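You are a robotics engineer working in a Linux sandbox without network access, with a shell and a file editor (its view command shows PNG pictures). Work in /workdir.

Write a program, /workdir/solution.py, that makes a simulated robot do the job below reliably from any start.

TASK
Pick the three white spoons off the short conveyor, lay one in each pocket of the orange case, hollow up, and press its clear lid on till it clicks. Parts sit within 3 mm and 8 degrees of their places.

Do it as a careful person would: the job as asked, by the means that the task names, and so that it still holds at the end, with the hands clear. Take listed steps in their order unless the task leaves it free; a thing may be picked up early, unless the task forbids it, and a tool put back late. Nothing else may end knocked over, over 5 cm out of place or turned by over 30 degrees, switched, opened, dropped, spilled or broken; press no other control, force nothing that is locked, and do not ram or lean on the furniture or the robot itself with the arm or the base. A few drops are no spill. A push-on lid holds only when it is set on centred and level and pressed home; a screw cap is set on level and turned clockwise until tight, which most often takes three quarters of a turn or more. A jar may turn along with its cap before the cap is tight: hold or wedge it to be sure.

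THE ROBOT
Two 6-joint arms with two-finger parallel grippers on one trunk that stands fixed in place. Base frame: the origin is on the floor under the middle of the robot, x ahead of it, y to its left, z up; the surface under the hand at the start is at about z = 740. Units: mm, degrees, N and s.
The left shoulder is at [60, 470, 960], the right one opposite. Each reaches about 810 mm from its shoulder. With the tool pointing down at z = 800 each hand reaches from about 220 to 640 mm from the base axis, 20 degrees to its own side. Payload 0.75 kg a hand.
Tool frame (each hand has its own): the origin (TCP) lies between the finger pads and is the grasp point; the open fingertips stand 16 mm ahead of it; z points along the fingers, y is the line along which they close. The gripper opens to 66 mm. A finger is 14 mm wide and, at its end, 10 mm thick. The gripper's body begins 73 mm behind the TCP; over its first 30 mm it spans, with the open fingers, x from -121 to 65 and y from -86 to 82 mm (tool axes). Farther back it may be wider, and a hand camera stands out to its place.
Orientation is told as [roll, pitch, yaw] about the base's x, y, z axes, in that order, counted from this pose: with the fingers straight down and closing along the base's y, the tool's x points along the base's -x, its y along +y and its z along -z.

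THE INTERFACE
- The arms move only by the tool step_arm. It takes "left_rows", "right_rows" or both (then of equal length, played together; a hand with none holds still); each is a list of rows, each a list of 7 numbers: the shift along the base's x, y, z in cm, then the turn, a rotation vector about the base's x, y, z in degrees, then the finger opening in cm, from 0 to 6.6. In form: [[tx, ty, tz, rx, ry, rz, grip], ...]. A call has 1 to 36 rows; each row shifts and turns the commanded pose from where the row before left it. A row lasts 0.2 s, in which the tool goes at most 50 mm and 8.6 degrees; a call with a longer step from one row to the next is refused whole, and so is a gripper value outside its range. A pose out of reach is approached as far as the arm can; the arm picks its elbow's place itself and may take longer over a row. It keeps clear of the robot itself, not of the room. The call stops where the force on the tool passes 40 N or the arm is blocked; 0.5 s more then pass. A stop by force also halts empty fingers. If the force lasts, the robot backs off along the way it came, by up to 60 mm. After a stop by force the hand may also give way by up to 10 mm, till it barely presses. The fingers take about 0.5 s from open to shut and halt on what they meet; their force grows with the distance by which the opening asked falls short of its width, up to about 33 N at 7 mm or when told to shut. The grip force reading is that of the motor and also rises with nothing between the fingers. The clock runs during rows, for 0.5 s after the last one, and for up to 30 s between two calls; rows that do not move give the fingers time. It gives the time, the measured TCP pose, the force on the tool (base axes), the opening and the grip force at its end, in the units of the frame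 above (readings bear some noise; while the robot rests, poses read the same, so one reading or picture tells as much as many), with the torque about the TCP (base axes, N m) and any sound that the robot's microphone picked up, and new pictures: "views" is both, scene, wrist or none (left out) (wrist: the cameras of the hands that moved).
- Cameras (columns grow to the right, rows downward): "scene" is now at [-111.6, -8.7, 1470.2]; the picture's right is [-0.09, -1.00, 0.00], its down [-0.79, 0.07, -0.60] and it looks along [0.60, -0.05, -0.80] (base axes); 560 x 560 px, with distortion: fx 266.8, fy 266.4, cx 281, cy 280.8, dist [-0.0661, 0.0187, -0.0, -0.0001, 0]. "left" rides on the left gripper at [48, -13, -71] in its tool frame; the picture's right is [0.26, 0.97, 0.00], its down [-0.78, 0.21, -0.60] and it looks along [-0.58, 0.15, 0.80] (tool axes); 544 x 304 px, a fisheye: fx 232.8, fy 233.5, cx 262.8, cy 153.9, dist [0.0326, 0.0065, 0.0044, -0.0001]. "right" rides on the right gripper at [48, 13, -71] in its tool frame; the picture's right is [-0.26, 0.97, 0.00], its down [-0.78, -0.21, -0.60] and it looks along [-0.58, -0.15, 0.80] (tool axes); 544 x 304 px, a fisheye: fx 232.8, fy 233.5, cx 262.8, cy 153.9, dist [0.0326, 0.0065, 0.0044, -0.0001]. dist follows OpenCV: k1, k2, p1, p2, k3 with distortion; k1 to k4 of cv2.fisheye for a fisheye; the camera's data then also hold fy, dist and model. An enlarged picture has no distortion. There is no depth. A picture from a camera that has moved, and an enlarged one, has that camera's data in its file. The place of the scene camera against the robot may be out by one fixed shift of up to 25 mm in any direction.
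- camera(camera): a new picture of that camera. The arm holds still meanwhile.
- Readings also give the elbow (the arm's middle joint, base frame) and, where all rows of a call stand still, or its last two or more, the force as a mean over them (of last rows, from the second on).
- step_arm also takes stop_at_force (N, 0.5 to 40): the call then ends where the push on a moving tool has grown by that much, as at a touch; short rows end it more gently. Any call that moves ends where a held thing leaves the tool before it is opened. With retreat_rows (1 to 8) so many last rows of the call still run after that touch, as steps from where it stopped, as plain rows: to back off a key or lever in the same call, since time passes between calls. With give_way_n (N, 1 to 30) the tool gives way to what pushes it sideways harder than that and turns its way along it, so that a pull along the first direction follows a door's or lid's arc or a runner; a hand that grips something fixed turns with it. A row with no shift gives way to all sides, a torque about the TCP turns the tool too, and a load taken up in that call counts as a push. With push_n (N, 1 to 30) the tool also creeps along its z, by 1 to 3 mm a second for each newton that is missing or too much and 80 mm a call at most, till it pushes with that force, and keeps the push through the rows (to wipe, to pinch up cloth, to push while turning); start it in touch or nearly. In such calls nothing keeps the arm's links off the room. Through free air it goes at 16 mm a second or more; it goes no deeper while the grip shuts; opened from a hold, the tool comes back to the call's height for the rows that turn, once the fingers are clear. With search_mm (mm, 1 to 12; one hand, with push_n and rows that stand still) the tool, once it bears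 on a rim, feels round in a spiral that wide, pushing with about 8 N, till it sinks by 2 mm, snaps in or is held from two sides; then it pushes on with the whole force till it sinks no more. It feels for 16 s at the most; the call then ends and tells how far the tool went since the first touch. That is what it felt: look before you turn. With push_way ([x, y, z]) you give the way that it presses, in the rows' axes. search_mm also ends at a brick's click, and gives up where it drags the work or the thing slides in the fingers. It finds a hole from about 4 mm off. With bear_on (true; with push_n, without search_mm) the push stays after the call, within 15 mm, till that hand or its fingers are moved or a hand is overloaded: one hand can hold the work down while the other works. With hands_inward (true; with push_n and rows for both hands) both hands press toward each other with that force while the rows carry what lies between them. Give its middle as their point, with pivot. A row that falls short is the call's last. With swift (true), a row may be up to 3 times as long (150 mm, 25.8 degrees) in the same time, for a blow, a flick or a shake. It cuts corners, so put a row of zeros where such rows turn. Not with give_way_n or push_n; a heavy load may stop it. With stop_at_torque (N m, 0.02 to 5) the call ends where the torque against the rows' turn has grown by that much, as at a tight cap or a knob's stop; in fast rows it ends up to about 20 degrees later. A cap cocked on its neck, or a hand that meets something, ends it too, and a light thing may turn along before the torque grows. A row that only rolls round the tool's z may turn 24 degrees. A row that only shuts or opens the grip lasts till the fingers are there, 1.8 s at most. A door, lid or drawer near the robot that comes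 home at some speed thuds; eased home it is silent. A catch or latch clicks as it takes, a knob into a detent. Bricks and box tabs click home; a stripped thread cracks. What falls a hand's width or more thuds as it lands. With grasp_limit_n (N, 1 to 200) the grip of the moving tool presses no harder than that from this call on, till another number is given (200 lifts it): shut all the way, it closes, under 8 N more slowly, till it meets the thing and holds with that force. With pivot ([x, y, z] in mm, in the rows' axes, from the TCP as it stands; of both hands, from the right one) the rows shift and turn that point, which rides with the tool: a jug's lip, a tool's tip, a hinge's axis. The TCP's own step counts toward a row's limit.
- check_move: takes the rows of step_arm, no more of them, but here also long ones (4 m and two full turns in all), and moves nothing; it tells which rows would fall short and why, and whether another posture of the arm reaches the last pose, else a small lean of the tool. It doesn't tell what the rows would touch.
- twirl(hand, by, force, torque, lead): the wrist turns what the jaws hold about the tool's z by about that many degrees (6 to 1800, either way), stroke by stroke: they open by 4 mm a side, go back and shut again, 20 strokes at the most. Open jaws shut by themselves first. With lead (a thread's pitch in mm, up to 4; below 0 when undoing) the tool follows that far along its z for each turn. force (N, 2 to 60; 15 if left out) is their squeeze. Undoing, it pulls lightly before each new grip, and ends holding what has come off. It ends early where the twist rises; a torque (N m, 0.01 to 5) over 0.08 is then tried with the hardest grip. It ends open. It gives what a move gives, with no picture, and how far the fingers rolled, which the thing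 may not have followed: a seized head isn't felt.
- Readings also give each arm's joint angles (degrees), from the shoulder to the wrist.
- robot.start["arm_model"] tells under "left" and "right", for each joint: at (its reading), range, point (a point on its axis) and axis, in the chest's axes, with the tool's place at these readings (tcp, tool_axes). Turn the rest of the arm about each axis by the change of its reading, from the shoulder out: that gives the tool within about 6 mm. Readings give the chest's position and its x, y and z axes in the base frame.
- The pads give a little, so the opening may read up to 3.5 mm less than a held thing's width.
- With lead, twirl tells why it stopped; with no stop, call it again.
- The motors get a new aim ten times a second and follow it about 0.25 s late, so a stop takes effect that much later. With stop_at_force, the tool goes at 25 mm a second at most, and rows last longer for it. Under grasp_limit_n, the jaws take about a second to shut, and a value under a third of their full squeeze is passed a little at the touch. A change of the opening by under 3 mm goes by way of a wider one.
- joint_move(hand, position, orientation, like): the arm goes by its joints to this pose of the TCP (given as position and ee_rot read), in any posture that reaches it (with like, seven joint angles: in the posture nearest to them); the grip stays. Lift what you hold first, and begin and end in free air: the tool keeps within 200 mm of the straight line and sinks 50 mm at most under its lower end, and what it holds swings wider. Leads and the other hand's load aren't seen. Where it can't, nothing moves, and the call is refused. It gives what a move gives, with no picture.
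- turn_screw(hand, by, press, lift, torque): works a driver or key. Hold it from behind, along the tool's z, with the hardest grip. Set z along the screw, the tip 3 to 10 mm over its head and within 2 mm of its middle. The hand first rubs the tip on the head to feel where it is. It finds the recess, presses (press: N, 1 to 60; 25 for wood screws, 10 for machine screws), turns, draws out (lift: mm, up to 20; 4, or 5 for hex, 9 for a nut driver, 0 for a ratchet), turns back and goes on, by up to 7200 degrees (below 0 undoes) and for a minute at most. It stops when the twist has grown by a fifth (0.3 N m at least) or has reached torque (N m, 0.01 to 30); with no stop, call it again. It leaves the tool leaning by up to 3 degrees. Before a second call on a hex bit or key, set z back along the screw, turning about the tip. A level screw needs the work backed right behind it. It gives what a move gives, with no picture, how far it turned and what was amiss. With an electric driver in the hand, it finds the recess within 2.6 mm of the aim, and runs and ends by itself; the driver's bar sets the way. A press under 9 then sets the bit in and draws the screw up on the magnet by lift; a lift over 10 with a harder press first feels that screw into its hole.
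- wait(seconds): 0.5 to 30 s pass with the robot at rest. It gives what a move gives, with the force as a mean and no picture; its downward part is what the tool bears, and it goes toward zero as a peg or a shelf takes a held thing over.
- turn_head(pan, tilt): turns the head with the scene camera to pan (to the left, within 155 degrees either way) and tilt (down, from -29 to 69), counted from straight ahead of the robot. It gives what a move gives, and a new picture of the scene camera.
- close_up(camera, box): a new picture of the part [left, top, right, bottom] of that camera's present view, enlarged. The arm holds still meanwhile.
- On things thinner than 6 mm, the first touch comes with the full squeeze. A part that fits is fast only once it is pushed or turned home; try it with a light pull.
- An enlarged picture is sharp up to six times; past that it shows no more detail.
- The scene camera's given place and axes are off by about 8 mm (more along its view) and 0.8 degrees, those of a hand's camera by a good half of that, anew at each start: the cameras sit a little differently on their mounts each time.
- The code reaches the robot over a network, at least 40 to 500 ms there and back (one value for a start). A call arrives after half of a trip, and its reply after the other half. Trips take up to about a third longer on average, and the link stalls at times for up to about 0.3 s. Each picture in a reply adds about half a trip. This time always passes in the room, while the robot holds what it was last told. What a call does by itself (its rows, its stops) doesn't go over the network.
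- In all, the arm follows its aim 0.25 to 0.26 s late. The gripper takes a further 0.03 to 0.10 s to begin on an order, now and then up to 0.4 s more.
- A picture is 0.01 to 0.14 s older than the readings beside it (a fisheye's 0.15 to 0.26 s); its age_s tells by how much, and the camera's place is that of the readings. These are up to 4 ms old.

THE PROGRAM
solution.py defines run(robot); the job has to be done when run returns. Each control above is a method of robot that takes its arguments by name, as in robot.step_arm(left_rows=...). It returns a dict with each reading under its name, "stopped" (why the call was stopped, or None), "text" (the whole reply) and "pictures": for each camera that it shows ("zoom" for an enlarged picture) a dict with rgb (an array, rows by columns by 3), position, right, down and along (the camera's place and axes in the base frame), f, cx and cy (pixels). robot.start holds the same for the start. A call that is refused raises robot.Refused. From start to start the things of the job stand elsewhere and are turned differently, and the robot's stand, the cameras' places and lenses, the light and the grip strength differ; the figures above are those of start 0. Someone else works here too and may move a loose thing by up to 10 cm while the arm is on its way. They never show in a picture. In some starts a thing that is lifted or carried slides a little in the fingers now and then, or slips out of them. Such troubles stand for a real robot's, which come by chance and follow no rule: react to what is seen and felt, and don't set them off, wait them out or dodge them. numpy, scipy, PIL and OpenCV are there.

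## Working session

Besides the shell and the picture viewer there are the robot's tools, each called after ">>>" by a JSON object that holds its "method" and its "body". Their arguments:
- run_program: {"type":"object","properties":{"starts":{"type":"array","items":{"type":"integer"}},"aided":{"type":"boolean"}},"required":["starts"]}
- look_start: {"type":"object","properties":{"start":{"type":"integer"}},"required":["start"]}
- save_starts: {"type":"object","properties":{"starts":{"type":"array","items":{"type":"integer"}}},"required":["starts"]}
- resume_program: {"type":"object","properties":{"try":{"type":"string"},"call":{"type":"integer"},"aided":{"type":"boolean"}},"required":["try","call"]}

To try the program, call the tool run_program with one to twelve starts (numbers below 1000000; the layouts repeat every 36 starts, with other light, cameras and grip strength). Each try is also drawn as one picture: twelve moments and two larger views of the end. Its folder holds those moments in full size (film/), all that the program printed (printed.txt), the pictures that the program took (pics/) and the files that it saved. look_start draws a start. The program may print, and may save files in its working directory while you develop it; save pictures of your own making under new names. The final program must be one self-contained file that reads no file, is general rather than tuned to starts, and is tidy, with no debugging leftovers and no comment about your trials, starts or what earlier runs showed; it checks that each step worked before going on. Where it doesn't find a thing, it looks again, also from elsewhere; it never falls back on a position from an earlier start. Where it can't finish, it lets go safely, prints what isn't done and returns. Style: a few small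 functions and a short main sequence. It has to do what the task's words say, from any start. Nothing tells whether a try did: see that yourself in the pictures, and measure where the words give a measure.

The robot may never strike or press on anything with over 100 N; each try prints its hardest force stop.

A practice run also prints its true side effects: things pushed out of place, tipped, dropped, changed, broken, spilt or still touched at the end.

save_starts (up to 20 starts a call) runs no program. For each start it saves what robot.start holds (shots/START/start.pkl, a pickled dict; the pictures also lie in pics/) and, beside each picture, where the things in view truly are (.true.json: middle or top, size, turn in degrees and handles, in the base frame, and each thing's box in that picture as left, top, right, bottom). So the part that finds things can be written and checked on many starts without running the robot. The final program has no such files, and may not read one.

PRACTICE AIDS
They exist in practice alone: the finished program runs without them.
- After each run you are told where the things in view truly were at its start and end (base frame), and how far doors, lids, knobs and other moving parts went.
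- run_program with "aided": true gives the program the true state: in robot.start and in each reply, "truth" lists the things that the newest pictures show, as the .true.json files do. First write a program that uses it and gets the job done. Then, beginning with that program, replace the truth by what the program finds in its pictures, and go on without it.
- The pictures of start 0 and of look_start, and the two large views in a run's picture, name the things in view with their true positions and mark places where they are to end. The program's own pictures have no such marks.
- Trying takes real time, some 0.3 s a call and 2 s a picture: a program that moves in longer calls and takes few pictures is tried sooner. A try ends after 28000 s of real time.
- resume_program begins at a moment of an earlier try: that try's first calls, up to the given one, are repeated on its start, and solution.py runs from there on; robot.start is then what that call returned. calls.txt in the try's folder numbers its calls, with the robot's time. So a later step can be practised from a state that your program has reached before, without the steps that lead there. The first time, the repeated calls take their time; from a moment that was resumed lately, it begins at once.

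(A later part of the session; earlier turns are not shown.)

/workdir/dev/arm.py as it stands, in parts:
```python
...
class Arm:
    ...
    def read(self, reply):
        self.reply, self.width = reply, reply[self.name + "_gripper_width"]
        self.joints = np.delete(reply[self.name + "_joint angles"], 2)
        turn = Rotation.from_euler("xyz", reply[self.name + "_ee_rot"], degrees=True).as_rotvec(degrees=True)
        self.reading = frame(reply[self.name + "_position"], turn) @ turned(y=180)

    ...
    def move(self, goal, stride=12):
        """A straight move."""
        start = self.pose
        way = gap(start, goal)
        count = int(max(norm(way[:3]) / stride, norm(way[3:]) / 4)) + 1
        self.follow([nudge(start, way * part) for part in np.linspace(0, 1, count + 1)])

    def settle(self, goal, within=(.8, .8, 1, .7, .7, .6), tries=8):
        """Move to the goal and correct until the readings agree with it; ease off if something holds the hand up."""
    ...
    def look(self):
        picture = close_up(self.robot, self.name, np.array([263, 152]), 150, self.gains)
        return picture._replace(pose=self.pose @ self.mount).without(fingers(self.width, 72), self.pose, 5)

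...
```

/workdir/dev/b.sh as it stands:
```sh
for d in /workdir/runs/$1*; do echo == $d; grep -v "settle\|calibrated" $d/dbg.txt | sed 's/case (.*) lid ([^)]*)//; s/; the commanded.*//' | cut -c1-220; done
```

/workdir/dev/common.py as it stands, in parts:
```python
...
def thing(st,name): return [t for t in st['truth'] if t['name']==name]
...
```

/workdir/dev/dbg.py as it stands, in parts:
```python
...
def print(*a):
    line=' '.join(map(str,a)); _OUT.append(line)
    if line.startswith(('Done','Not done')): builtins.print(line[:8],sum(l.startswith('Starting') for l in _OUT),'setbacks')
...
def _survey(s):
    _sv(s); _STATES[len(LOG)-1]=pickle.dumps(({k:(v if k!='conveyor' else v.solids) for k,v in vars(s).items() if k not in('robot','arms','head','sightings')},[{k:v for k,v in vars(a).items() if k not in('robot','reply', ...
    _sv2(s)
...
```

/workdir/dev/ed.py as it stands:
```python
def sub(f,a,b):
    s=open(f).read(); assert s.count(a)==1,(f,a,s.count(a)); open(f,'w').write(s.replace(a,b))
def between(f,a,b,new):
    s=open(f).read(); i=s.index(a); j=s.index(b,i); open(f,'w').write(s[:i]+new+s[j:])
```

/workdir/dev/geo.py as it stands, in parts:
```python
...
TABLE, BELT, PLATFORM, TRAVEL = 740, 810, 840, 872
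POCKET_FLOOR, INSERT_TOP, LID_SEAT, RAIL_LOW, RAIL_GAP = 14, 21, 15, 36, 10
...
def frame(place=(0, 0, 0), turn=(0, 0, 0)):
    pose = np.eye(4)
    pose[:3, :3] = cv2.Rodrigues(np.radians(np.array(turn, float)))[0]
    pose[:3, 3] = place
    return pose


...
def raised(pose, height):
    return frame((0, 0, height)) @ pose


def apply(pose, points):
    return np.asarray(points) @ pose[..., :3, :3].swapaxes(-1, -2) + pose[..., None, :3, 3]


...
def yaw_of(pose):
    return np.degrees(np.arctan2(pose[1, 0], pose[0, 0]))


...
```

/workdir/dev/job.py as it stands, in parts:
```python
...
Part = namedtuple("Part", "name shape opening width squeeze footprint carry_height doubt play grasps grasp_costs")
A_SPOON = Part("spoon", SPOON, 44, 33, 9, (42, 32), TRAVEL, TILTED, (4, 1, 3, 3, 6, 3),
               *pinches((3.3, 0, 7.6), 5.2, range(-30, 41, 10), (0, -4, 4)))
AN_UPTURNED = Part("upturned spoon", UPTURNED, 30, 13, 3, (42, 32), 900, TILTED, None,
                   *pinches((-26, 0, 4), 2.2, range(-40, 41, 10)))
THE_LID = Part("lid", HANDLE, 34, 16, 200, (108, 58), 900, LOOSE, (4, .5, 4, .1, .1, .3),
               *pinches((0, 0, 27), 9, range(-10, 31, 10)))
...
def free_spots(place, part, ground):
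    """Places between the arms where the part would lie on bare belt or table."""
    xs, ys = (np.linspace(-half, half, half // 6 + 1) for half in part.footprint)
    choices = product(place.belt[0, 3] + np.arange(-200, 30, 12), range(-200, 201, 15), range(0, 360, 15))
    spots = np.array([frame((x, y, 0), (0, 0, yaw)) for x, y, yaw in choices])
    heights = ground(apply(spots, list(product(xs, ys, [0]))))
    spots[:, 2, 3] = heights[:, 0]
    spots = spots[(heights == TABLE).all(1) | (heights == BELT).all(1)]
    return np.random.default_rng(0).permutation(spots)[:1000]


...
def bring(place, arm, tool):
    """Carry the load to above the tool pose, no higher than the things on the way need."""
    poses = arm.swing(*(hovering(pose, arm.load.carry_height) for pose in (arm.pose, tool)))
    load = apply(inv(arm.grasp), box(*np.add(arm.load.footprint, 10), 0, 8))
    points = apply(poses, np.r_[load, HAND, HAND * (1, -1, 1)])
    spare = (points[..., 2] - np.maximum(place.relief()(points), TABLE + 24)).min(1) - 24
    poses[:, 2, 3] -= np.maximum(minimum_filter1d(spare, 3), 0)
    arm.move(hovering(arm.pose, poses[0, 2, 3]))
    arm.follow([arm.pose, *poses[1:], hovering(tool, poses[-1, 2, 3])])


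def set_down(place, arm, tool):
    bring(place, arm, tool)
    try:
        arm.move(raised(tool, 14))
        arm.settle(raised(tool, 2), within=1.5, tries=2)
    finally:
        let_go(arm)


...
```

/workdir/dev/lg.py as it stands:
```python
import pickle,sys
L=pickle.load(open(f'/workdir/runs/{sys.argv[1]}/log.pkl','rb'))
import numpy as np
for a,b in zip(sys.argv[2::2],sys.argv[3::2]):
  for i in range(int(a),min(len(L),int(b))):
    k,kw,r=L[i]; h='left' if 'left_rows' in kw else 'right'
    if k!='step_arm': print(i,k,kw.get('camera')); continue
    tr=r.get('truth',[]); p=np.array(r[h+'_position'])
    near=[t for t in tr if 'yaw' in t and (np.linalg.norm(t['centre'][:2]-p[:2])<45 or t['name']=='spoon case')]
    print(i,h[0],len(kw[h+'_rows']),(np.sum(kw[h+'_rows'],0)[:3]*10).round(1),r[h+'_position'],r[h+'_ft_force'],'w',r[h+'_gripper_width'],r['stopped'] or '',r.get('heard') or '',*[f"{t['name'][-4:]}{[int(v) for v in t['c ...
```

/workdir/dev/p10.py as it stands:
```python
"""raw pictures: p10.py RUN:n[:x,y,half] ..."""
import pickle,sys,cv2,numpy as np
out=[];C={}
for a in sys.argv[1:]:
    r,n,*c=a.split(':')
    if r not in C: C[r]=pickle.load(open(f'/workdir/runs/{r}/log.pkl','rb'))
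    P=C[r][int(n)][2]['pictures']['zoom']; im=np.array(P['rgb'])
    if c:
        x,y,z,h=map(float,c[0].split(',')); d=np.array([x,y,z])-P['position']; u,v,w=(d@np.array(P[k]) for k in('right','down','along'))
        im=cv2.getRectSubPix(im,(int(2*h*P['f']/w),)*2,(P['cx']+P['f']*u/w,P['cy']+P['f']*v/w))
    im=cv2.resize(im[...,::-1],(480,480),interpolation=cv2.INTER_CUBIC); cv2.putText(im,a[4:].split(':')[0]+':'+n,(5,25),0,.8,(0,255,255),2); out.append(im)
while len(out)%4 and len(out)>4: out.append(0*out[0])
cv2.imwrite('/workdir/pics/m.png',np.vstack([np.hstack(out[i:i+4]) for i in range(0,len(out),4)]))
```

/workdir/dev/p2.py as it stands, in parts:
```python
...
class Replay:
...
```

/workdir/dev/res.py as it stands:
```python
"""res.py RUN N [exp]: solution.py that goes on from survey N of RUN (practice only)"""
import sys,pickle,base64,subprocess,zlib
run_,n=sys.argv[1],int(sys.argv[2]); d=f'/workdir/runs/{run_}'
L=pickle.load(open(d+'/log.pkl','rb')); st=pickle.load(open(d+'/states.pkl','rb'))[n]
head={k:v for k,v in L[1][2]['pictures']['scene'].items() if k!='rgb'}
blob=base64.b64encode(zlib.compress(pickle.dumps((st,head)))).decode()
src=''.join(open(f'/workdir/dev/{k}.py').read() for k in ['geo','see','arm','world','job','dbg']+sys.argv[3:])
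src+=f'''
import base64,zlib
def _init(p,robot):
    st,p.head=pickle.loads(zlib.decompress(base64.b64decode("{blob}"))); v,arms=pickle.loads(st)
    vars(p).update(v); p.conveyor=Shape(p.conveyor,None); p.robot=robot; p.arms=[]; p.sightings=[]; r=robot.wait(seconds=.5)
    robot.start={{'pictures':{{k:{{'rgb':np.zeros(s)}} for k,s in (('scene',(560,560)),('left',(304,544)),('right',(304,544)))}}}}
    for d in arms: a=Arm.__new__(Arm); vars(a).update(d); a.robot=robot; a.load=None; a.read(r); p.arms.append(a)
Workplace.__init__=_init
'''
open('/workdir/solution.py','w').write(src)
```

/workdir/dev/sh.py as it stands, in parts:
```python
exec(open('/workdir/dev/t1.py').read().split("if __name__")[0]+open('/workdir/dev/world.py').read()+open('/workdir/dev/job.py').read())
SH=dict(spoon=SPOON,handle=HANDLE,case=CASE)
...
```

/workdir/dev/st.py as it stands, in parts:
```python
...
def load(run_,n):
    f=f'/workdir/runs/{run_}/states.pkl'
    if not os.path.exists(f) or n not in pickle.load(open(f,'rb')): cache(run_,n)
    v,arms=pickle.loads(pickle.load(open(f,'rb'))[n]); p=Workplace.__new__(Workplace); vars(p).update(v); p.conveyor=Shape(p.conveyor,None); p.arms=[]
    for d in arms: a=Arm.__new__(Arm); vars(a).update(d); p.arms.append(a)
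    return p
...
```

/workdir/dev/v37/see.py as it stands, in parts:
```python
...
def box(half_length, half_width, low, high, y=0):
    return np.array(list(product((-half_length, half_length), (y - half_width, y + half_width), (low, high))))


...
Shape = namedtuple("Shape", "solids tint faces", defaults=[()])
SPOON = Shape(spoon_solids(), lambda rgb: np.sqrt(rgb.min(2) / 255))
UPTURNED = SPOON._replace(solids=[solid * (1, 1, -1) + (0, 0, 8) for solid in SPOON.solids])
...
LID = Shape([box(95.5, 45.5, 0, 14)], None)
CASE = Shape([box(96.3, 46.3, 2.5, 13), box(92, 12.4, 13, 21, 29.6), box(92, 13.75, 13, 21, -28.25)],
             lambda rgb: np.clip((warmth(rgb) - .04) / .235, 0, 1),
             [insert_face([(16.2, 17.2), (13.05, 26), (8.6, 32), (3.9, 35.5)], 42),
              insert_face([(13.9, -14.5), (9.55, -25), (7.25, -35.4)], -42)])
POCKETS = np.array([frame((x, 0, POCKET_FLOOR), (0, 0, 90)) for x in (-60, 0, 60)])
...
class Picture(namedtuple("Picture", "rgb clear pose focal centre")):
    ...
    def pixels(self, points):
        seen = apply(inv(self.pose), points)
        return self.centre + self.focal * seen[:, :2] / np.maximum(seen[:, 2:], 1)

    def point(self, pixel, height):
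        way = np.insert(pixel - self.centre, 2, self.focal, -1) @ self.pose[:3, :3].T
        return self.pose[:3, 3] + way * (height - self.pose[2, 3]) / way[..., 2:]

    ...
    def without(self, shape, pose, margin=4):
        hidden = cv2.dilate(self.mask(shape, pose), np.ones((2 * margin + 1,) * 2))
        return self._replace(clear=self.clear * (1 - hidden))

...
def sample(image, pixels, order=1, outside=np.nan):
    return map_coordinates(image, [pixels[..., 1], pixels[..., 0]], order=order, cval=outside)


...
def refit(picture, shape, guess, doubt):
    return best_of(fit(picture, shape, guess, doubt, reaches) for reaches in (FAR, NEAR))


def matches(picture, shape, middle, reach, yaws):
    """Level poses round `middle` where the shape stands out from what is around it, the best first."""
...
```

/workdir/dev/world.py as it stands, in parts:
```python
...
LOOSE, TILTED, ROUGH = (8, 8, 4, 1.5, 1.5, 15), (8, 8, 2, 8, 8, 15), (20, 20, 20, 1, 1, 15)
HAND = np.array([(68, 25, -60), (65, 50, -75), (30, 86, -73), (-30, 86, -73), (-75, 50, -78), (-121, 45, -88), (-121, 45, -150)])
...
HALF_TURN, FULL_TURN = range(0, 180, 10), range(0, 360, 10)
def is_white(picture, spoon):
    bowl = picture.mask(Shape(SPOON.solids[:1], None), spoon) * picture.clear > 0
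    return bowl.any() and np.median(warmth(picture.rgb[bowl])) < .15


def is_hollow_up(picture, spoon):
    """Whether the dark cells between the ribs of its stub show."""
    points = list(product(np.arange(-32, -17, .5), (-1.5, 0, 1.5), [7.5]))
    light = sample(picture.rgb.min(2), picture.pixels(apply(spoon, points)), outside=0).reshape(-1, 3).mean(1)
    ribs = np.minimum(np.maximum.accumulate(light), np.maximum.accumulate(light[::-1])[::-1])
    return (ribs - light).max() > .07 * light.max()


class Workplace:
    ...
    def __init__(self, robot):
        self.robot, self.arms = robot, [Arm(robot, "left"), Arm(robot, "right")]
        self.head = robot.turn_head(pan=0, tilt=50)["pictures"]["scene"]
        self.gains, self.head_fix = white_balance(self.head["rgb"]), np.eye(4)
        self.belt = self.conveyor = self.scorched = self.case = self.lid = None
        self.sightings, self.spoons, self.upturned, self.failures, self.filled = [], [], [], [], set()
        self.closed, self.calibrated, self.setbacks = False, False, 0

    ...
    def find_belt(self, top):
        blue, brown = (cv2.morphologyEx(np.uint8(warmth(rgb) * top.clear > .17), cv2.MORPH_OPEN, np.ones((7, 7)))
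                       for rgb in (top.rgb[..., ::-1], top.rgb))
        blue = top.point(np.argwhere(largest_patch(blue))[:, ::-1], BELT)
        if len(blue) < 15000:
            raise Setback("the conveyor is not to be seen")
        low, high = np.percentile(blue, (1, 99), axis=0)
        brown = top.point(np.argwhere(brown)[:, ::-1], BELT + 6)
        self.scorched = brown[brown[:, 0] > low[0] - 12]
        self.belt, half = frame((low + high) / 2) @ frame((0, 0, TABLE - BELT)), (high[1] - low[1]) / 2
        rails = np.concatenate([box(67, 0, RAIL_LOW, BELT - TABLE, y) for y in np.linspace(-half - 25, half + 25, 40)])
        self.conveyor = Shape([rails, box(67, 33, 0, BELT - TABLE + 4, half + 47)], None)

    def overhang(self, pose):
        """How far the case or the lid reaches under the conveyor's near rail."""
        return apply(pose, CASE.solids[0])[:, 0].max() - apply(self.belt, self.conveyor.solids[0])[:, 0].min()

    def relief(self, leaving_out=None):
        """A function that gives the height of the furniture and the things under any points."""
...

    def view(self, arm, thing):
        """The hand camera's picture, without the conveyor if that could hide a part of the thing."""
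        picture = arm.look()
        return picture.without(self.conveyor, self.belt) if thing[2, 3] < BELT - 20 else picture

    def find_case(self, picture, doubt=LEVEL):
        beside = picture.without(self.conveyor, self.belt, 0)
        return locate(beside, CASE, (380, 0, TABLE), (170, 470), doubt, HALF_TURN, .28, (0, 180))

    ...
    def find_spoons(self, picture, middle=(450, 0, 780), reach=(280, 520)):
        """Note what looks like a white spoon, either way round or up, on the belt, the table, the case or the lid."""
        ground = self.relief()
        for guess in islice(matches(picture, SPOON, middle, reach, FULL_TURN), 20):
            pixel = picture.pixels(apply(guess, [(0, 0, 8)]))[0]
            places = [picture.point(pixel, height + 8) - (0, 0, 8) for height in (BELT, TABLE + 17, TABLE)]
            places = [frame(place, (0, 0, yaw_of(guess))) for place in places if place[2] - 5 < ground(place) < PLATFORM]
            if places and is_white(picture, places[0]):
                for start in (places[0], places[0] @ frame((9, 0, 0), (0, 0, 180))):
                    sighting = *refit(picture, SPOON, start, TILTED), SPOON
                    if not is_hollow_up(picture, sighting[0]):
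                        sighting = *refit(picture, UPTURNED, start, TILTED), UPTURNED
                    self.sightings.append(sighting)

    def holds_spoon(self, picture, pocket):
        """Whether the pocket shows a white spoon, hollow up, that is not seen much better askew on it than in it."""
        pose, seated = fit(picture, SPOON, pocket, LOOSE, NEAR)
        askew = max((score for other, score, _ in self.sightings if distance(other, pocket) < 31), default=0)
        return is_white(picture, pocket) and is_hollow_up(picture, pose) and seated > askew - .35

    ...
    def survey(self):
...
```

```bash
cd /workdir/dev; grep -v "settle\|^Starting" ../runs/041_start88/dbg.txt | awk '/^plan 11[0-9]/{p=1} p' | cut -c1-210 | sed 's/ lid ([^)]*)//' | head -34; echo; grep -v "^Starting" ../runs/041_start84/dbg.txt | awk '/^plan 16[0-9]/{p=1} p' | cut -c1-200 | head -20; python3 lg.py 041_start84 166 184 | cut -c1-260
```

```text
plan 110 spoon left cost 1.5 from (506.2 -49.6 809.9 y-35.2 r0.0 p0.0) lean -30 roll 0 to (353.2 80.0 754.1 y-1.3 r-0.1 p0.1) 0
    112 long spoon (508.3 -51.7 810.7 y-34.5 r0.0 p0.0) d [ 2.1 -2.2  0.7  0.8] 0.92 true [509.0, -49.0, 814.0] y-34.0 t0
    114 long spoon (508.8 -52.5 810.8 y-34.4 r-0.4 p-0.7) d [ 0.5 -0.8  0.1  0. ] 0.92 true [509.0, -49.0, 814.0] y-34.0 t0
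    gripped 117 32.7 8.3
  # 119 393.3 stopped in row 11 (left hand): the held thing left the tool; the commanded pose is now the 
survey 124 400.7 case (353.2 80.0 740.1 y-91.3 r0.0 p0.1) [] {0, 2} tilts [((428.0, 32.0, 751.0), 167)]
survey 137 506.5 case (353.2 80.0 740.1 y-91.3 r0.0 p0.1) [(413, 34, 740, -7)] {0, 2} UPTURNED (413.5 34.5 740.1 y-6.9 r0.0 p0.0) tilts [((428.0, 32.0, 751.0), 167)]
    139 FAILED spot long spoon expected (413.5 34.5 740.1 y-6.9 r0.0 p0.0) last (435.9 33.4 740.1 y-32.2 r0.5 p-1.4) 0.04 true [428.0, 32.0, 751.0] y163.0 t167
survey 149 561.3 case (351.7 80.5 740.0 y-91.8 r0.0 p0.1) [(425, 26, 740, 162)] {0, 2} tilts [((433.0, 28.0, 744.0), 180)]
survey 152 561.3 case (351.7 80.5 740.0 y-91.8 r0.0 p0.1) [(425, 26, 740, 162)] {0, 2} tilts [((433.0, 28.0, 744.0), 180)]
survey 155 561.3 case (351.7 80.5 740.0 y-91.8 r0.0 p0.1) [(425, 26, 740, 162)] {0, 2} tilts [((433.0, 28.0, 744.0), 180)]
survey 158 561.3 case (351.7 80.5 740.0 y-91.8 r0.0 p0.1) [(425, 26, 740, 162)] {0, 2} tilts [((433.0, 28.0, 744.0), 180)]
survey 161 561.3 case (351.7 80.5 740.0 y-91.8 r0.0 p0.1) [(425, 26, 740, 162)] {0, 2} tilts [((433.0, 28.0, 744.0), 180)]
survey 164 561.3 case (351.7 80.5 740.0 y-91.8 r0.0 p0.1) [] {0, 2} tilts [((433.0, 28.0, 744.0), 180)]
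    176 long spoon (428.0 27.1 757.3 y165.8 r0.0 p0.0) d [ 31.4 -17.9  -0.    9.2] 0.73 true [433.0, 28.0, 744.0] y162.0 t180
  # 178 816.0 stopped in row 3 (left hand): the force on the tool passed its limit at 40 N (the readings 
survey 183 824.9 case (351.7 80.5 740.0 y-91.8 r0.0 p0.1) [] {0, 2} tilts [((433.0, 28.0, 744.0), 180)]
    195 FAILED spot long spoon expected (404.6 13.4 740.1 y7.9 r0.0 p0.0) last (373.3 21.0 739.9 y10.1 r-0.4 p-4.5) 0.20 true [433.0, 28.0, 744.0] y162.0 t180
    slid 200 left (402.2 13.8 766.1 y180.0 r0.0 p-30.0) [-108.    0.    0.] 3.5
survey 205 957.8 case (290.0 96.7 739.8 y-127.2 r-0.1 p0.2) [] {0, 2} tilts [((433.0, 28.0, 744.0), 180)]
plan 215 upturned spoon left cost 0.0 from (424.5 27.6 810.0 y-85.3 r0.0 p0.0) lean 20 roll 0 to (510.0 160.0 843.5 y-0.0 r0.0 p-80.0) 403
    217 FAILED spot long spoon expected (424.5 27.6 810.0 y-85.3 r0.0 p0.0) last (429.0 59.3 810.0 y-99.6 r-0.1 p-0.3) 0.06 true [433.0, 28.0, 744.0] y162.0 t180
survey 221 1065.8 case (290.0 96.6 739.8 y-127.2 r-0.1 p0.2) [] {0, 2} tilts [((433.0, 28.0, 744.0), 180)]
    233 FAILED spot long spoon expected (423.4 18.9 740.8 y-2.6 r0.0 p0.0) last (424.2 28.4 740.8 y-18.9 r-0.1 p0.1) 0.32 true [433.0, 28.0, 744.0] y162.0 t180
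    slid 241 right (404.3 18.5 766.8 y-165.0 r0.0 p-20.0) [-104.3  -28.     0. ] 3.5
survey 246 1195.0 case (290.0 96.7 739.8 y-127.2 r-0.1 p0.2) [] {0, 2} tilts [((433.0, 28.0, 744.0), 180)]
    259 long spoon (436.0 24.9 757.1 y169.6 r0.0 p0.0) d [15.3 28.5 -0.  -7.4] 0.60 true [433.0, 28.0, 744.0] y162.0 t180
    slid 266 left (413.1 29.7 782.7 y-22.4 r0.0 p10.0) [-31.9   8.5   0. ] 3.5
survey 272 1335.0 case (290.0 96.6 739.8 y-127.2 r-0.1 p0.2) [] {0, 2} tilts [((433.0, 28.0, 744.0), 180)]
plan 282 upturned spoon left cost 0.0 from (426.2 26.8 810.0 y-81.6 r0.0 p0.0) lean 20 roll 0 to (510.0 145.0 843.5 y-0.0 r0.0 p-80.0) 721
    284 FAILED spot long spoon expected (426.2 26.8 810.0 y-81.6 r0.0 p0.0) last (424.5 30.2 809.9 y-102.8 r-0.5 p-0.3) 0.07 true [433.0, 28.0, 744.0] y162.0 t180
survey 289 1447.2 case (290.0 96.6 739.8 y-127.2 r-0.1 p0.2) [] {0, 2} tilts [((433.0, 28.0, 744.0), 180)]
plan 299 upturned spoon left cost 0.5 from (437.2 268.0 810.3 y77.6 r0.0 p0.0) lean 30 roll 0 to (498.0 190.0 843.5 y-0.0 r0.0 p-80.0) 141
    301 FAILED spot long spoon expected (437.2 268.0 810.3 y77.6 r0.0 p0.0) last (447.4 251.2 810.2 y98.1 r0.2 p-0.9) 0.13 true [324.0, 146.0, 758.0] y-37.0 t0

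plan 160 lid right cost 0.7 from (380.3 -347.2 739.9 y120.4 r-0.0 p-0.0) lean -0 roll 0 to (335.4 24.7 754.9 y74.2 r-0.0 p-0.0) 0
    162 case lid (380.5 -356.0 740.7 y119.4 r0.0 p0.0) d [ 0.2 -8.7  0.8 -1. ] 0.85 true [378.0, -358.0, 757.0] y-61.0 t0
    164 case lid (380.1 -355.1 739.3 y119.4 r0.2 p0.0) d [-0.4  0.9 -1.5  0. ] 0.89 true [378.0, -358.0, 757.0] y-61.0 t0
      settle 165 1 [-0.1  0.1  0.4  0.3 -0.1 -0.1] [0.8, 0.7, 2.1]
    gripped 168 15.1 33.0
    173 held case lid [-0.1 -0.   6.2  0.   0.  -0. ] 0.74 true [339.0, 23.0, 883.0] y-106.0 t1
    173 spoon case (335.6 25.5 736.4 y73.9 r-0.0 p-0.0) d [ 0.2  0.8 -3.5 -0.3] 0.49 true [334.0, 23.0, 750.0] y74.0 t0
    175 held case lid [-0.3 -0.1  0.4 -0.   0.  -0. ] 0.82 true [335.0, 21.0, 839.0] y-106.0 t1
    175 spoon case (335.8 26.0 736.8 y73.9 r-0.0 p-0.0) d [0.2 0.5 0.4 0.1] 0.45 true [334.0, 23.0, 750.0] y74.0 t0
  # 181 604.7 stopped in row 2 (right hand): the force on the tool passed its limit at 47 N (the reading 
survey 188 617.1 case (335.4 24.7 739.9 y74.2 r-0.0 p-0.1) lid (316.9 -350.9 740.0 y120.3 r0.0 p-0.0) [] {0, 1, 2} tilts []
plan 188 lid right cost 1.0 from (316.9 -350.9 740.0 y120.3 r0.0 p-0.0) lean -10 roll 0 to (335.4 24.7 754.9 y74.2 r-0.0 p-0.1) 0
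    190 case lid (313.8 -356.8 739.7 y119.2 r0.0 p0.0) d [-3.1 -5.9 -0.2 -1.1] 0.84 true [311.0, -359.0, 757.0] y-61.0 t0
    192 case lid (312.9 -355.6 738.5 y119.4 r0.1 p-0.1) d [-0.9  1.2 -1.2  0.2] 0.90 true [311.0, -359.0, 757.0] y-61.0 t0
      settle 193 1 [ 0.1  0.4 -0.   0.2 -0.2 -0. ] [1.4, 0.2, 2.3]
    gripped 194 15.1 32.6
    199 held case lid [-0.1 -0.2  0.5 -0.   0.   0. ] 0.87 true [333.0, 3.0, 891.0] y-108.0 t1
    199 spoon case (336.1 26.1 736.4 y73.9 r-0.0 p-0.1) d [ 0.7  1.4 -3.4 -0.3] 0.59 true [334.0, 23.0, 750.0] y74.0 t0
    201 held case lid [-0.  -0.1 -0.  -0.   0.   0. ] 0.91 true [332.0, 17.0, 833.0] y-107.0 t1
    201 spoon case (335.6 25.9 736.9 y74.0 r-0.0 p-0.1) d [-0.4 -0.2  0.5  0.1] 0.58 true [334.0, 23.0, 750.0] y74.0 t0
166 r 2 [0. 0. 0.] [376.4, -358.6, 772.3] [2.4, -0.5, 5.0] w 15.1   case[334, 23, 750] 74 t0  lid[377, -358, 757] -61 t0
167 r 2 [ 5.6  2.  12.1] [375.2, -359.1, 774.7] [0.2, 0.6, -4.8] w 15.1   case[334, 23, 750] 74 t0  lid[376, -359, 760] -61 t1
168 r 12 [-66.3  -0.2   0.3] [314.2, -358.8, 780.4] [5.1, 1.4, -5.0] w 15.1   case[334, 23, 750] 74 t0  lid[315, -359, 765] -61 t1
169 r 5 [ 1.6  0.3 42.9] [310.6, -360.4, 820.0] [-0.9, -1.0, -5.9] w 15.1   case[334, 23, 750] 74 t0  lid[311, -360, 805] -61 t0
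170 r 18 [ 22.7 379.9  37.5] [338.1, 19.7, 853.6] [-7.8, -14.4, 0.0] w 15.1   case[334, 23, 750] 74 t0 poon[334, 22, 758] 164 t0  lid[336, 19, 835] -106 t2
171 r 5 [ 0.9  1.7 57. ] [338.3, 20.7, 892.8] [-1.0, -0.1, -4.7] w 15.1   case[334, 23, 750] 74 t0 poon[334, 22, 758] 164 t0  lid[336, 20, 874] -106 t3
172 r 2 [ 1.9 -2.1  4. ] [340.8, 22.5, 902.0] [9.0, 16.2, 0.6] w 15.1   case[334, 23, 750] 74 t0 poon[334, 22, 758] 164 t0  lid[339, 23, 883] -106 t1
173 close_up right
174 r 6 [ -7.9  -0.5 -62.3] [337.4, 20.0, 858.1] [2.1, 1.5, 1.8] w 15.1   case[334, 23, 750] 74 t0 poon[334, 22, 758] 164 t0  lid[335, 21, 839] -106 t1
175 close_up right
176 r 2 [0. 0. 0.] [337.1, 19.6, 857.4] [1.3, 1.8, 2.1] w 15.1   case[334, 23, 750] 74 t0 poon[334, 22, 758] 164 t0  lid[335, 20, 838] -106 t1
177 r 2 [ 1.5  2.7 21.6] [335.9, 18.2, 862.7] [-1.7, -4.0, -3.3] w 15.1   case[334, 23, 750] 74 t0 poon[334, 22, 758] 164 t0  lid[333, 19, 844] -107 t1
178 r 18 [ -22.9 -379.9  -45.6] [311.9, -355.2, 835.2] [5.9, 1.6, -3.6] w 15.8   case[334, 23, 750] 74 t0  lid[313, -355, 815] -61 t3
179 r 6 [ -4.9  -3.  -54.6] [310.5, -358.4, 786.2] [0.8, -1.2, 7.5] w 15.2   case[334, 23, 750] 74 t0  lid[312, -359, 762] -61 t3
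180 r 2 [  0.1  -0.2 -11.7] [311.0, -359.2, 780.9] [-5.2, -4.7, 35.2] w 15.2   case[334, 23, 750] 74 t0  lid[311, -359, 757] -61 t0
181 r 2 [-0.2  0.5 -6.4] [310.7, -358.9, 780.4] [-2.1, -0.6, 1.7] w 15.2 stopped in row 2 (right hand): the force on the tool passed its limit at 47 N (the readings are from after the stop); the commanded pose is now the measured one  case[334, 23, 750] 74 t0 
182 r 2 [0. 0. 0.] [311.2, -358.7, 780.4] [2.4, 2.0, -1.6] w 34.4   case[334, 23, 750] 74 t0  lid[311, -359, 757] -61 t0
183 r 4 [ 2.5  0.8 38.3] [308.5, -360.0, 814.6] [-0.1, -1.6, -4.9] w 34.4   case[334, 23, 750] 74 t0  lid[311, -359, 757] -61 t0
```

```bash
cd /workdir/dev; python3 lg.py 041_start88 118 121 | cut -c1-250; python3 - <<'E'
import pickle
L=pickle.load(open('/workdir/runs/041_start88/log.pkl','rb'))
print([(i,L[i][1].get('camera')) for i in range(120,180) if L[i][0]=='close_up'])
E
python3 p10.py 041_start88:{123,126,128,139,148,176,233,259}:428,30,750,90
```

```text
118 l 4 [ 1.5 -2.3 40.7] [511.3, -40.3, 841.1] [0.3, -0.4, -3.9] w 32.7   case[352, 81, 750] -91 t0 poon[508, -47, 831] -34 t1
119 l 15 [-155.1  130.6  -27.7] [407.2, 32.8, 873.0] [-5.2, 7.6, 0.7] w 22.7 stopped in row 11 (left hand): the held thing left the tool; the commanded pose is now the measured one  case[352, 81, 750] -91 t0 poon[405, 14, 774] 140 t100
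120 l 2 [0. 0. 0.] [408.9, 32.7, 873.2] [-4.5, 7.3, 1.0] w 0.2   case[352, 81, 750] -91 t0 poon[428, 32, 751] 163 t167
[(122, 'scene'), (123, 'scene'), (124, 'scene'), (126, 'left'), (128, 'left'), (131, 'right'), (133, 'right'), (135, 'scene'), (136, 'scene'), (137, 'scene'), (139, 'left'), (147, 'scene'), (148, 'scene'), (149, 'scene'), (150, 'scene'), (151, 'scene'), (152, 'scene'), (153, 'scene'), (154, 'scene'), (155, 'scene'), (156, 'scene'), (157, 'scene'), (158, 'scene'), (159, 'scene'), (160, 'scene'), (161, 'scene'), (162, 'scene'), (163, 'scene'), (164, 'scene'), (166, 'left'), (168, 'left'), (171, 'right'), (173, 'right'), (176, 'left')]
```

View /workdir/pics/m.png

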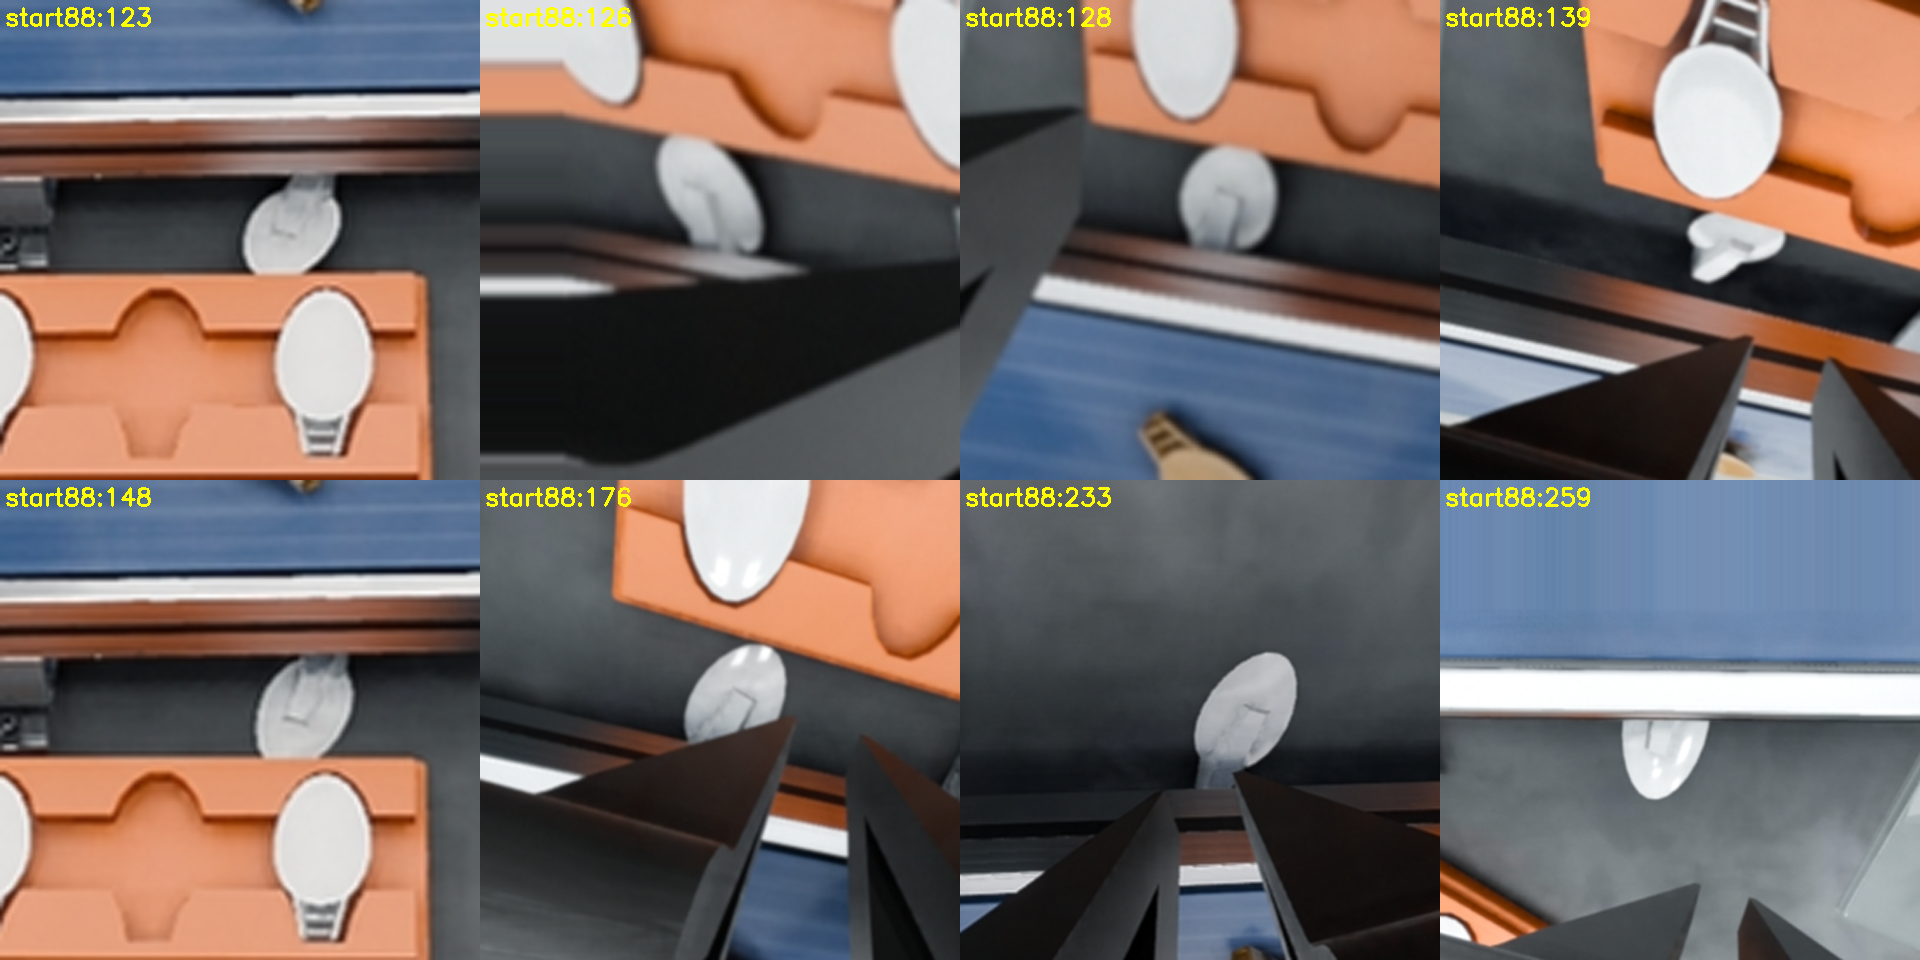

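```bash
cd /workdir/dev; export OMP_NUM_THREADS=1; python3 - <<'E'
from ed import *
sub('world.py',"light = sample(picture.rgb.min(2), picture","light = sample(picture.rgb.min(2) * picture.clear, picture")
sub('world.py',"self.belt = self.conveyor = self.scorched","self.belt = self.conveyor = self.rails = self.scorched")
between('world.py',"        rails = np.concatenate(","\n    def overhang","""        track = np.concatenate([box(67, 0, RAIL_LOW, BELT - TABLE, y) for y in np.linspace(-half - 25, half + 25, 40)])
        self.conveyor = Shape([track, box(67, 33, 0, BELT - TABLE + 4, half + 47)], None)
        self.rails = Shape([track * (6 / 67, 1, 1) + (x, 0, 0) for x in (-61, 61)], None)
""")
between('world.py',"    def view(self","    def find_case",'''    def unhidden(self, picture, thing):
        """The picture without the conveyor, if that could hide a part of the thing."""
        return picture.without(self.conveyor, self.belt) if thing[2, 3] < BELT - 20 else picture

    def view(self, arm, thing):
        return self.unhidden(arm.look(), thing)

''')
between('world.py',"        for guess in islice(matches(picture, SPOON","    def holds_spoon",'''        for guess in islice(matches(picture.without(self.rails, self.belt, 1), SPOON, middle, reach, FULL_TURN), 20):
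            pixel = picture.pixels(apply(guess, [(0, 0, 8)]))[0]
            places = [picture.point(pixel, height + 8) - (0, 0, 8) for height in (BELT, TABLE + 17, TABLE)]
            places = [frame(place, (0, 0, yaw_of(guess))) for place in places if place[2] - 5 < ground(place) < PLATFORM]
            if places and is_white(seen := self.unhidden(picture, places[0]), places[0]):
                for start in (places[0], places[0] @ frame((9, 0, 0), (0, 0, 180))):
                    sighting = *refit(seen, SPOON, start, TILTED), SPOON
                    if not is_hollow_up(seen, sighting[0]):
                        sighting = *refit(seen, UPTURNED, start, TILTED), UPTURNED
                    self.sightings.append(sighting)

''')
sub('job.py',"44, 33, 9, (42, 32)","44, 33, 9, (34, 18)")
sub('job.py',"30, 13, 3, (42, 32)","30, 13, 3, (34, 18)")
sub('job.py',"(108, 58)","(96, 46)")
sub('job.py',"for half in part.footprint)","for half in np.add(part.footprint, 12))")
between('job.py',"    load = apply(inv(arm.grasp)","    poses[:, 2, 3] -=","""    points = apply(poses, np.r_[apply(inv(arm.grasp), box(*arm.load.footprint, 0, 8)), HAND, HAND * (1, -1, 1)])
    ground = place.relief()(points + [[[[0, 0, 0]]], [[[22, 0, 0]]]]).max(0)
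    spare = (points[..., 2] - np.maximum(ground, TABLE + 24)).min(1) - 24
""")
sub('job.py',"        arm.settle(raised(tool, 2), within=1.5, tries=2)\n","        arm.move(raised(tool, 2.5))\n")
sub('dbg.py',"(v if k!='conveyor' else v.solids)","(v if k not in('conveyor','rails') else v.solids)")
sub('res.py',"p.conveyor=Shape(p.conveyor,None);","p.conveyor=Shape(p.conveyor,None); p.rails=None;")
E
cat st.py | head -30; cat t9.py | head -30; cat p2.py | head -1; sed -n 1,12p sh.py
```

```text
"""state of a run just before call N: st.py RUN N  -> cached pickle; load(run,n) gives a Workplace under the present code"""
import sys,pickle,os,subprocess
def cache(run_,n):
    d=f'/workdir/runs/{run_}'; g={}
    exec(open(d+'/solution.py').read(),g); g['KEEP']=True
    class Replay:
        class Refused(Exception): pass
        def __init__(s,L): s.L=L; s.i=0; s.start=L[0][2]
        def __getattr__(s,k):
            def f(**kw):
                s.i+=1; assert s.L[s.i][0]==k,(s.i,k,s.L[s.i][0]); return s.L[s.i][2]
            return f
    L=pickle.load(open(d+'/log.pkl','rb'))[:n+1]; P=[]; init=g['Workplace'].__init__
    g['Workplace'].__init__=lambda s,r:(P.append(s),init(s,r))[1]
    sv=g['Workplace'].survey; out={}
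    def survey(s):
        sv(s); out[len(g['LOG'])-1]=pickle.dumps(({k:(v if k!='conveyor' else v.solids) for k,v in vars(s).items() if k not in('robot','arms','head','sightings')},[{k:v for k,v in vars(a).items() if k not in('robot','reply','wall_yaws','load')} for a in s.arms]))
    g['Workplace'].survey=survey
    try: g['run'](Replay(L))
    except (IndexError,AssertionError) as e: print('stopped',repr(e))
    pickle.dump(out,open(d+'/states.pkl','wb'))
def load(run_,n):
    f=f'/workdir/runs/{run_}/states.pkl'
    if not os.path.exists(f) or n not in pickle.load(open(f,'rb')): cache(run_,n)
    v,arms=pickle.loads(pickle.load(open(f,'rb'))[n]); p=Workplace.__new__(Workplace); vars(p).update(v); p.conveyor=Shape(p.conveyor,None); p.arms=[]
    for d in arms: a=Arm.__new__(Arm); vars(a).update(d); p.arms.append(a)
    return p
if __name__=='__main__' and 'Workplace' not in globals(): cache(sys.argv[1],int(sys.argv[2]))
exec(open('/workdir/dev/t4.py').read().split("if __name__=='__main__':\n  for n")[0])
exec(open('/workdir/dev/job.py').read())
_e=easiest
def easiest(c): globals()['COST']=c.min(); return _e(c)
def scene2(n):
    p=scene(n); cx=p.belt[0,3]; sc=[T for T in p.scorched if abs(yaw_of(T)-38)<3][0]; cy=round((sc[1,3]-95)/50)*50
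    if len(p.scorched)<2: p.scorched.append(frame((cx,cy-200,810),(0,0,-160)))
    p.belt=frame((cx-9,cy,TABLE)); p.conveyor=Shape([box(67,284,0,70),box(67,33,0,74,306)],None); p.spoons=[lying(T,810) for T in p.white]; p.filled=set(); p.setbacks=0
    g=np.array([(x,y,6) for x in range(-34,35) for y in range(-17,18) if (x/34)**2+(y/17)**2<1.]); p.scorched=np.concatenate([apply(T,g) for T in p.scorched])
    return p
def desc(part,G): return f"lean{np.degrees(np.arcsin(G[2,0])):.0f}"+(f" roll{np.degrees(np.arcsin(G[2,1])):.0f}" if abs(G[2,1])>.01 else '')
f=lambda T:(int(T[0,3]),int(T[1,3]),int(T[2,3]),int(yaw_of(T)))
if __name__=='__main__':
 for n in map(int,sys.argv[1:]) if len(sys.argv)>1 else range(36):
    p=scene2(n); o=[]; t0=time.time(); C0=p.case
    if p.overhang(p.case)>-10:
        E=effort(p,A_RAKE,[p.case@frame((30*np.sign(p.case[0,0]),1.4,14),(0,0,90))],p.relief())
        while p.overhang(p.case)>-14:
            sx=np.sign(p.case[0,0]); sy=-np.sign(p.case[0,1]); p.case=p.case@frame((0,.81*sy,0),(0,0,sx*sy*57.3/156))
        o.append(f'drag {gap(C0,p.case)[[0,1,5]].round()} {E.min():.1f}')
    for k in range(12):
        free=[k for k in range(3) if k not in p.filled]
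        try:
          goals=p.case@POCKETS[free]
          c=min((plan_carry(p,A_SPOON,T,goals,1.8) for T in p.spoons),key=lambda c:c.cost) if free else plan_carry(p,THE_LID,p.lid,p.case@SEATS)
          if free and np.isinf(c.cost):
            a,G,sh=plan_push(p,p.spoons[0],goals); o.append(f'SLIDE {a.name[0]} {desc(0,G)} {COST:.1f} {f(p.spoons[0])} {sh[:2].round()}'); p.spoons[0]=frame(sh*(1-8/norm(sh)))@p.spoons[0]; continue
          o.append(('' if free else 'LID ')+f'{c.arm.name[0]} {desc(0,c.grasp)} {c.cost:.1f}'+(f' {f(c.source)}->{f(c.stop)}' if c.goal is None else ''))
          if free:
            p.spoons=[T for T in p.spoons if T is not c.source]
exec(open('/workdir/dev/sh.py').read().split("if __name__=='__main__':\n    S=")[0]); exec(open('/workdir/dev/st.py').read())
exec(open('/workdir/dev/t1.py').read().split("if __name__")[0]+open('/workdir/dev/world.py').read()+open('/workdir/dev/job.py').read())
SH=dict(spoon=SPOON,handle=HANDLE,case=CASE)
def shots(run): return pickle.load(open(f'/workdir/runs/{run}/shots.pkl','rb'))
def pic(s): return Picture(*s['pic'])
def fits(s): return [(SH[k],s['pose']@T if held else T) for k,held,T in s.get('fits',[])]
def label(im,t): cv2.putText(im,str(t),(5,40),0,1.3,(0,255,255),2); return im
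if __name__=='__main__':
    S=shots(sys.argv[1]); ns=list(map(int,sys.argv[2:]))
    mont([label(draw(pic(S[n]),fits(S[n]),1),n) for n in ns],min(len(ns),4 if len(ns)>6 else 3),480 if len(ns)>6 else 620,'/workdir/pics/m.png')
```

```bash
cd /workdir/dev; export OMP_NUM_THREADS=1; cat > sv.py <<'E'
"""sv.py RUNPREFIX[:n,n..] ...: replay surveys with the present code, print what differs from the truth"""
exec(open('/workdir/dev/p2.py').read().split("out=[]")[0])
import glob
def redo(run_,n,L):
    p=load(run_,n); p.robot=R=Replay(L); p.head=L[1][2]['pictures']['scene']
    R.i=n-(3 if p.case is not None and not p.closed else 2); p.failures=[]
    p.survey(); return p
if __name__=='__main__':
  N=0
  for a in sys.argv[1:]:
    pre,*only=a.split(':')
    for d in sorted(glob.glob(f'/workdir/runs/{pre}*/states.pkl')):
        run_=d.split('/')[-2]; L=pickle.load(open(f'/workdir/runs/{run_}/log.pkl','rb')); last=None
        for n in (map(int,only[0].split(',')) if only else pickle.load(open(d,'rb'))):
            tr={(t['name'],*t['centre']):t for x in L[n-2:n+1] for t in x[2].get('truth',[]) if t['name'] in('long spoon','spoon case','case lid')}
            if set(tr)==last and not only: continue
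            last=set(tr)
            try: p=redo(run_,n,L)
            except AssertionError as e: print(run_,n,'calls differ'); continue
            N+=1; o=[]
            if p.case is None: print(run_,n,'NO CASE'); continue
            c=[t for t in tr.values() if t['name']=='spoon case'][0]; off=p.case[:2,3]-c['centre'][:2]
            if norm(off)>12 or abs((yaw_of(p.case)-c['yaw']+180)%360-180)>4: o.append(f'case off {off} {yaw_of(p.case):.0f} {c["yaw"]}')
            if p.lid is None: o.append('NO LID')
            if not p.closed:
                found=[(T,any(T is u for u in p.upturned)) for T in p.spoons]+[(p.case@POCKETS[k],False) for k in p.filled]
                for t in tr.values():
                    if t['name']!='long spoon': continue
                    e=[norm(T[:3,3]-(*off,-4)-t['centre']) for T,_ in found]; k=int(np.argmin(e)) if e else 0
                    if not e or e[k]>25: o.append(f"MISSED {t['centre']} y{t['yaw']} t{t['tilt']}"); continue
                    T,up=found.pop(k); dy=(yaw_of(T)-t['yaw']+180)%360-180
                    if e[k]>7 or abs(dy)>8 or up!=(t['tilt']>90): o.append(f"off {e[k]:.0f} {dy:.0f} up={up} {t['centre']} t{t['tilt']}")
                o+=[f'PHANTOM {T[:3,3].round()} {up}' for T,up in found]
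            if o or only: print(run_,n,*o,flush=True)
  print(N,'surveys')
E
(python3 sv.py 041 > /tmp/a.txt 2>&1 &) ; python3 sv.py 037 034 035 036 031 > /tmp/b.txt 2>&1; sleep 20; cat /tmp/a.txt /tmp/b.txt | cut -c1-200
```

```text
Still running in the background as job /tmp/bash_jobs.1000/aa45746df11f (pid 4048).
```

```bash
cat /tmp/a.txt /tmp/b.txt | cut -c1-200
```

```text
041_start50 43 MISSED [537.0, -12.0, 814.0] y-112.0 t0
041_start50 54 MISSED [537.0, -12.0, 814.0] y-112.0 t0
041_start50 79 MISSED [537.0, -12.0, 814.0] y-112.0 t0
041_start50 100 MISSED [537.0, -12.0, 814.0] y-112.0 t0
041_start50 124 MISSED [537.0, -12.0, 814.0] y-112.0 t0
041_start57 42 off 9 -0 up=False [542.0, -167.0, 814.0] t0
041_start57 57 off 9 0 up=False [542.0, -167.0, 814.0] t0
041_start57 81 off 9 0 up=False [542.0, -167.0, 814.0] t0
041_start57 106 off 7 -7 up=False [547.0, -66.0, 814.0] t0
041_start79 201 case off [7.6 4.9] -91 89.0
041_start84 42 off 8 1 up=False [500.0, -168.0, 814.0] t0
041_start84 56 off 8 1 up=False [500.0, -168.0, 814.0] t0
041_start84 69 off 8 1 up=False [500.0, -168.0, 814.0] t0
041_start84 95 off 8 1 up=False [500.0, -168.0, 814.0] t0
041_start84 215 case off [-0.53 -0.58] -107 73.0
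041_start88 42 MISSED [522.0, -170.0, 814.0] y38.0 t0
041_start88 67 MISSED [522.0, -170.0, 814.0] y38.0 t0
041_start88 124 off 7 -1 up=True [428.0, 32.0, 751.0] t167
041_start88 149 MISSED [433.0, 28.0, 744.0] y162.0 t180
041_start89 42 MISSED [579.0, 283.0, 814.0] y-153.0 t0
037_start50 43 MISSED [537.0, -12.0, 814.0] y-112.0 t0
037_start50 54 MISSED [537.0, -12.0, 814.0] y-112.0 t0
037_start50 78 MISSED [537.0, -12.0, 814.0] y-112.0 t0
037_start50 93 MISSED [537.0, -12.0, 814.0] y-112.0 t0
037_start50 145 MISSED [174.0, 50.0, 50.0] y-53.0 t0
037_start51 42 off 8 -0 up=False [487.0, -23.0, 814.0] t0 off 9 4 up=False [508.0, -115.0, 814.0] t0
037_start51 72 off 8 -0 up=False [487.0, -23.0, 814.0] t0 off 9 3 up=False [508.0, -115.0, 814.0] t0
037_start51 102 off 8 -0 up=False [487.0, -23.0, 814.0] t0
037_start51 122 off 7 0 up=False [477.0, 163.0, 814.0] t0
037_start55 41 MISSED [512.0, 189.0, 814.0] y-93.0 t0
037_start57 42 off 8 -3 up=False [542.0, -167.0, 814.0] t0
037_start57 70 off 9 -1 up=False [542.0, -167.0, 814.0] t0
037_start57 187 NO CASE
037_start72 295 case off [1.14 3.44] -73 106.0
037_start79 56 calls differ
037_start81 41 off 12 -1 up=False [502.0, 96.0, 814.0] t0 off 13 0 up=False [484.0, -12.0, 814.0] t0
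037_start81 55 off 12 -1 up=False [502.0, 96.0, 814.0] t0 off 13 -0 up=False [484.0, -12.0, 814.0] t0
037_start81 67 off 7 -0 up=False [470.0, 339.0, 814.0] t0 off 12 -1 up=False [502.0, 96.0, 814.0] t0 off 13 -0 up=False [484.0, -12.0, 814.0] t0
037_start81 95 off 12 -1 up=False [502.0, 96.0, 814.0] t0 off 13 -0 up=False [484.0, -12.0, 814.0] t0
037_start81 137 off 12 -0 up=False [484.0, -12.0, 814.0] t0
037_start81 158 off 9 -1 up=False [457.0, 95.0, 814.0] t0
034_start77 184 MISSED [580.0, 92.0, 814.0] y-29.0 t180
034_start77 201 MISSED [580.0, 89.0, 814.0] y-29.0 t180
034_start77 216 MISSED [588.0, 84.0, 814.0] y-31.0 t180
034_start77 234 MISSED [604.0, 73.0, 814.0] y-33.0 t170
034_start77 252 MISSED [605.0, 71.0, 813.0] y-33.0 t170
Traceback (most recent call last):
  File "/workdir/dev/sv.py", line 18, in <module>
    try: p=redo(run_,n,L)
           ~~~~^^^^^^^^^^
  File "/workdir/dev/sv.py", line 5, in redo
    p=load(run_,n); p.robot=R=Replay(L); p.head=L[1][2]['pictures']['scene']
                                                ~~~~~~~~~~~~~~~~~~~^^^^^^^^^
KeyError: 'scene'
```

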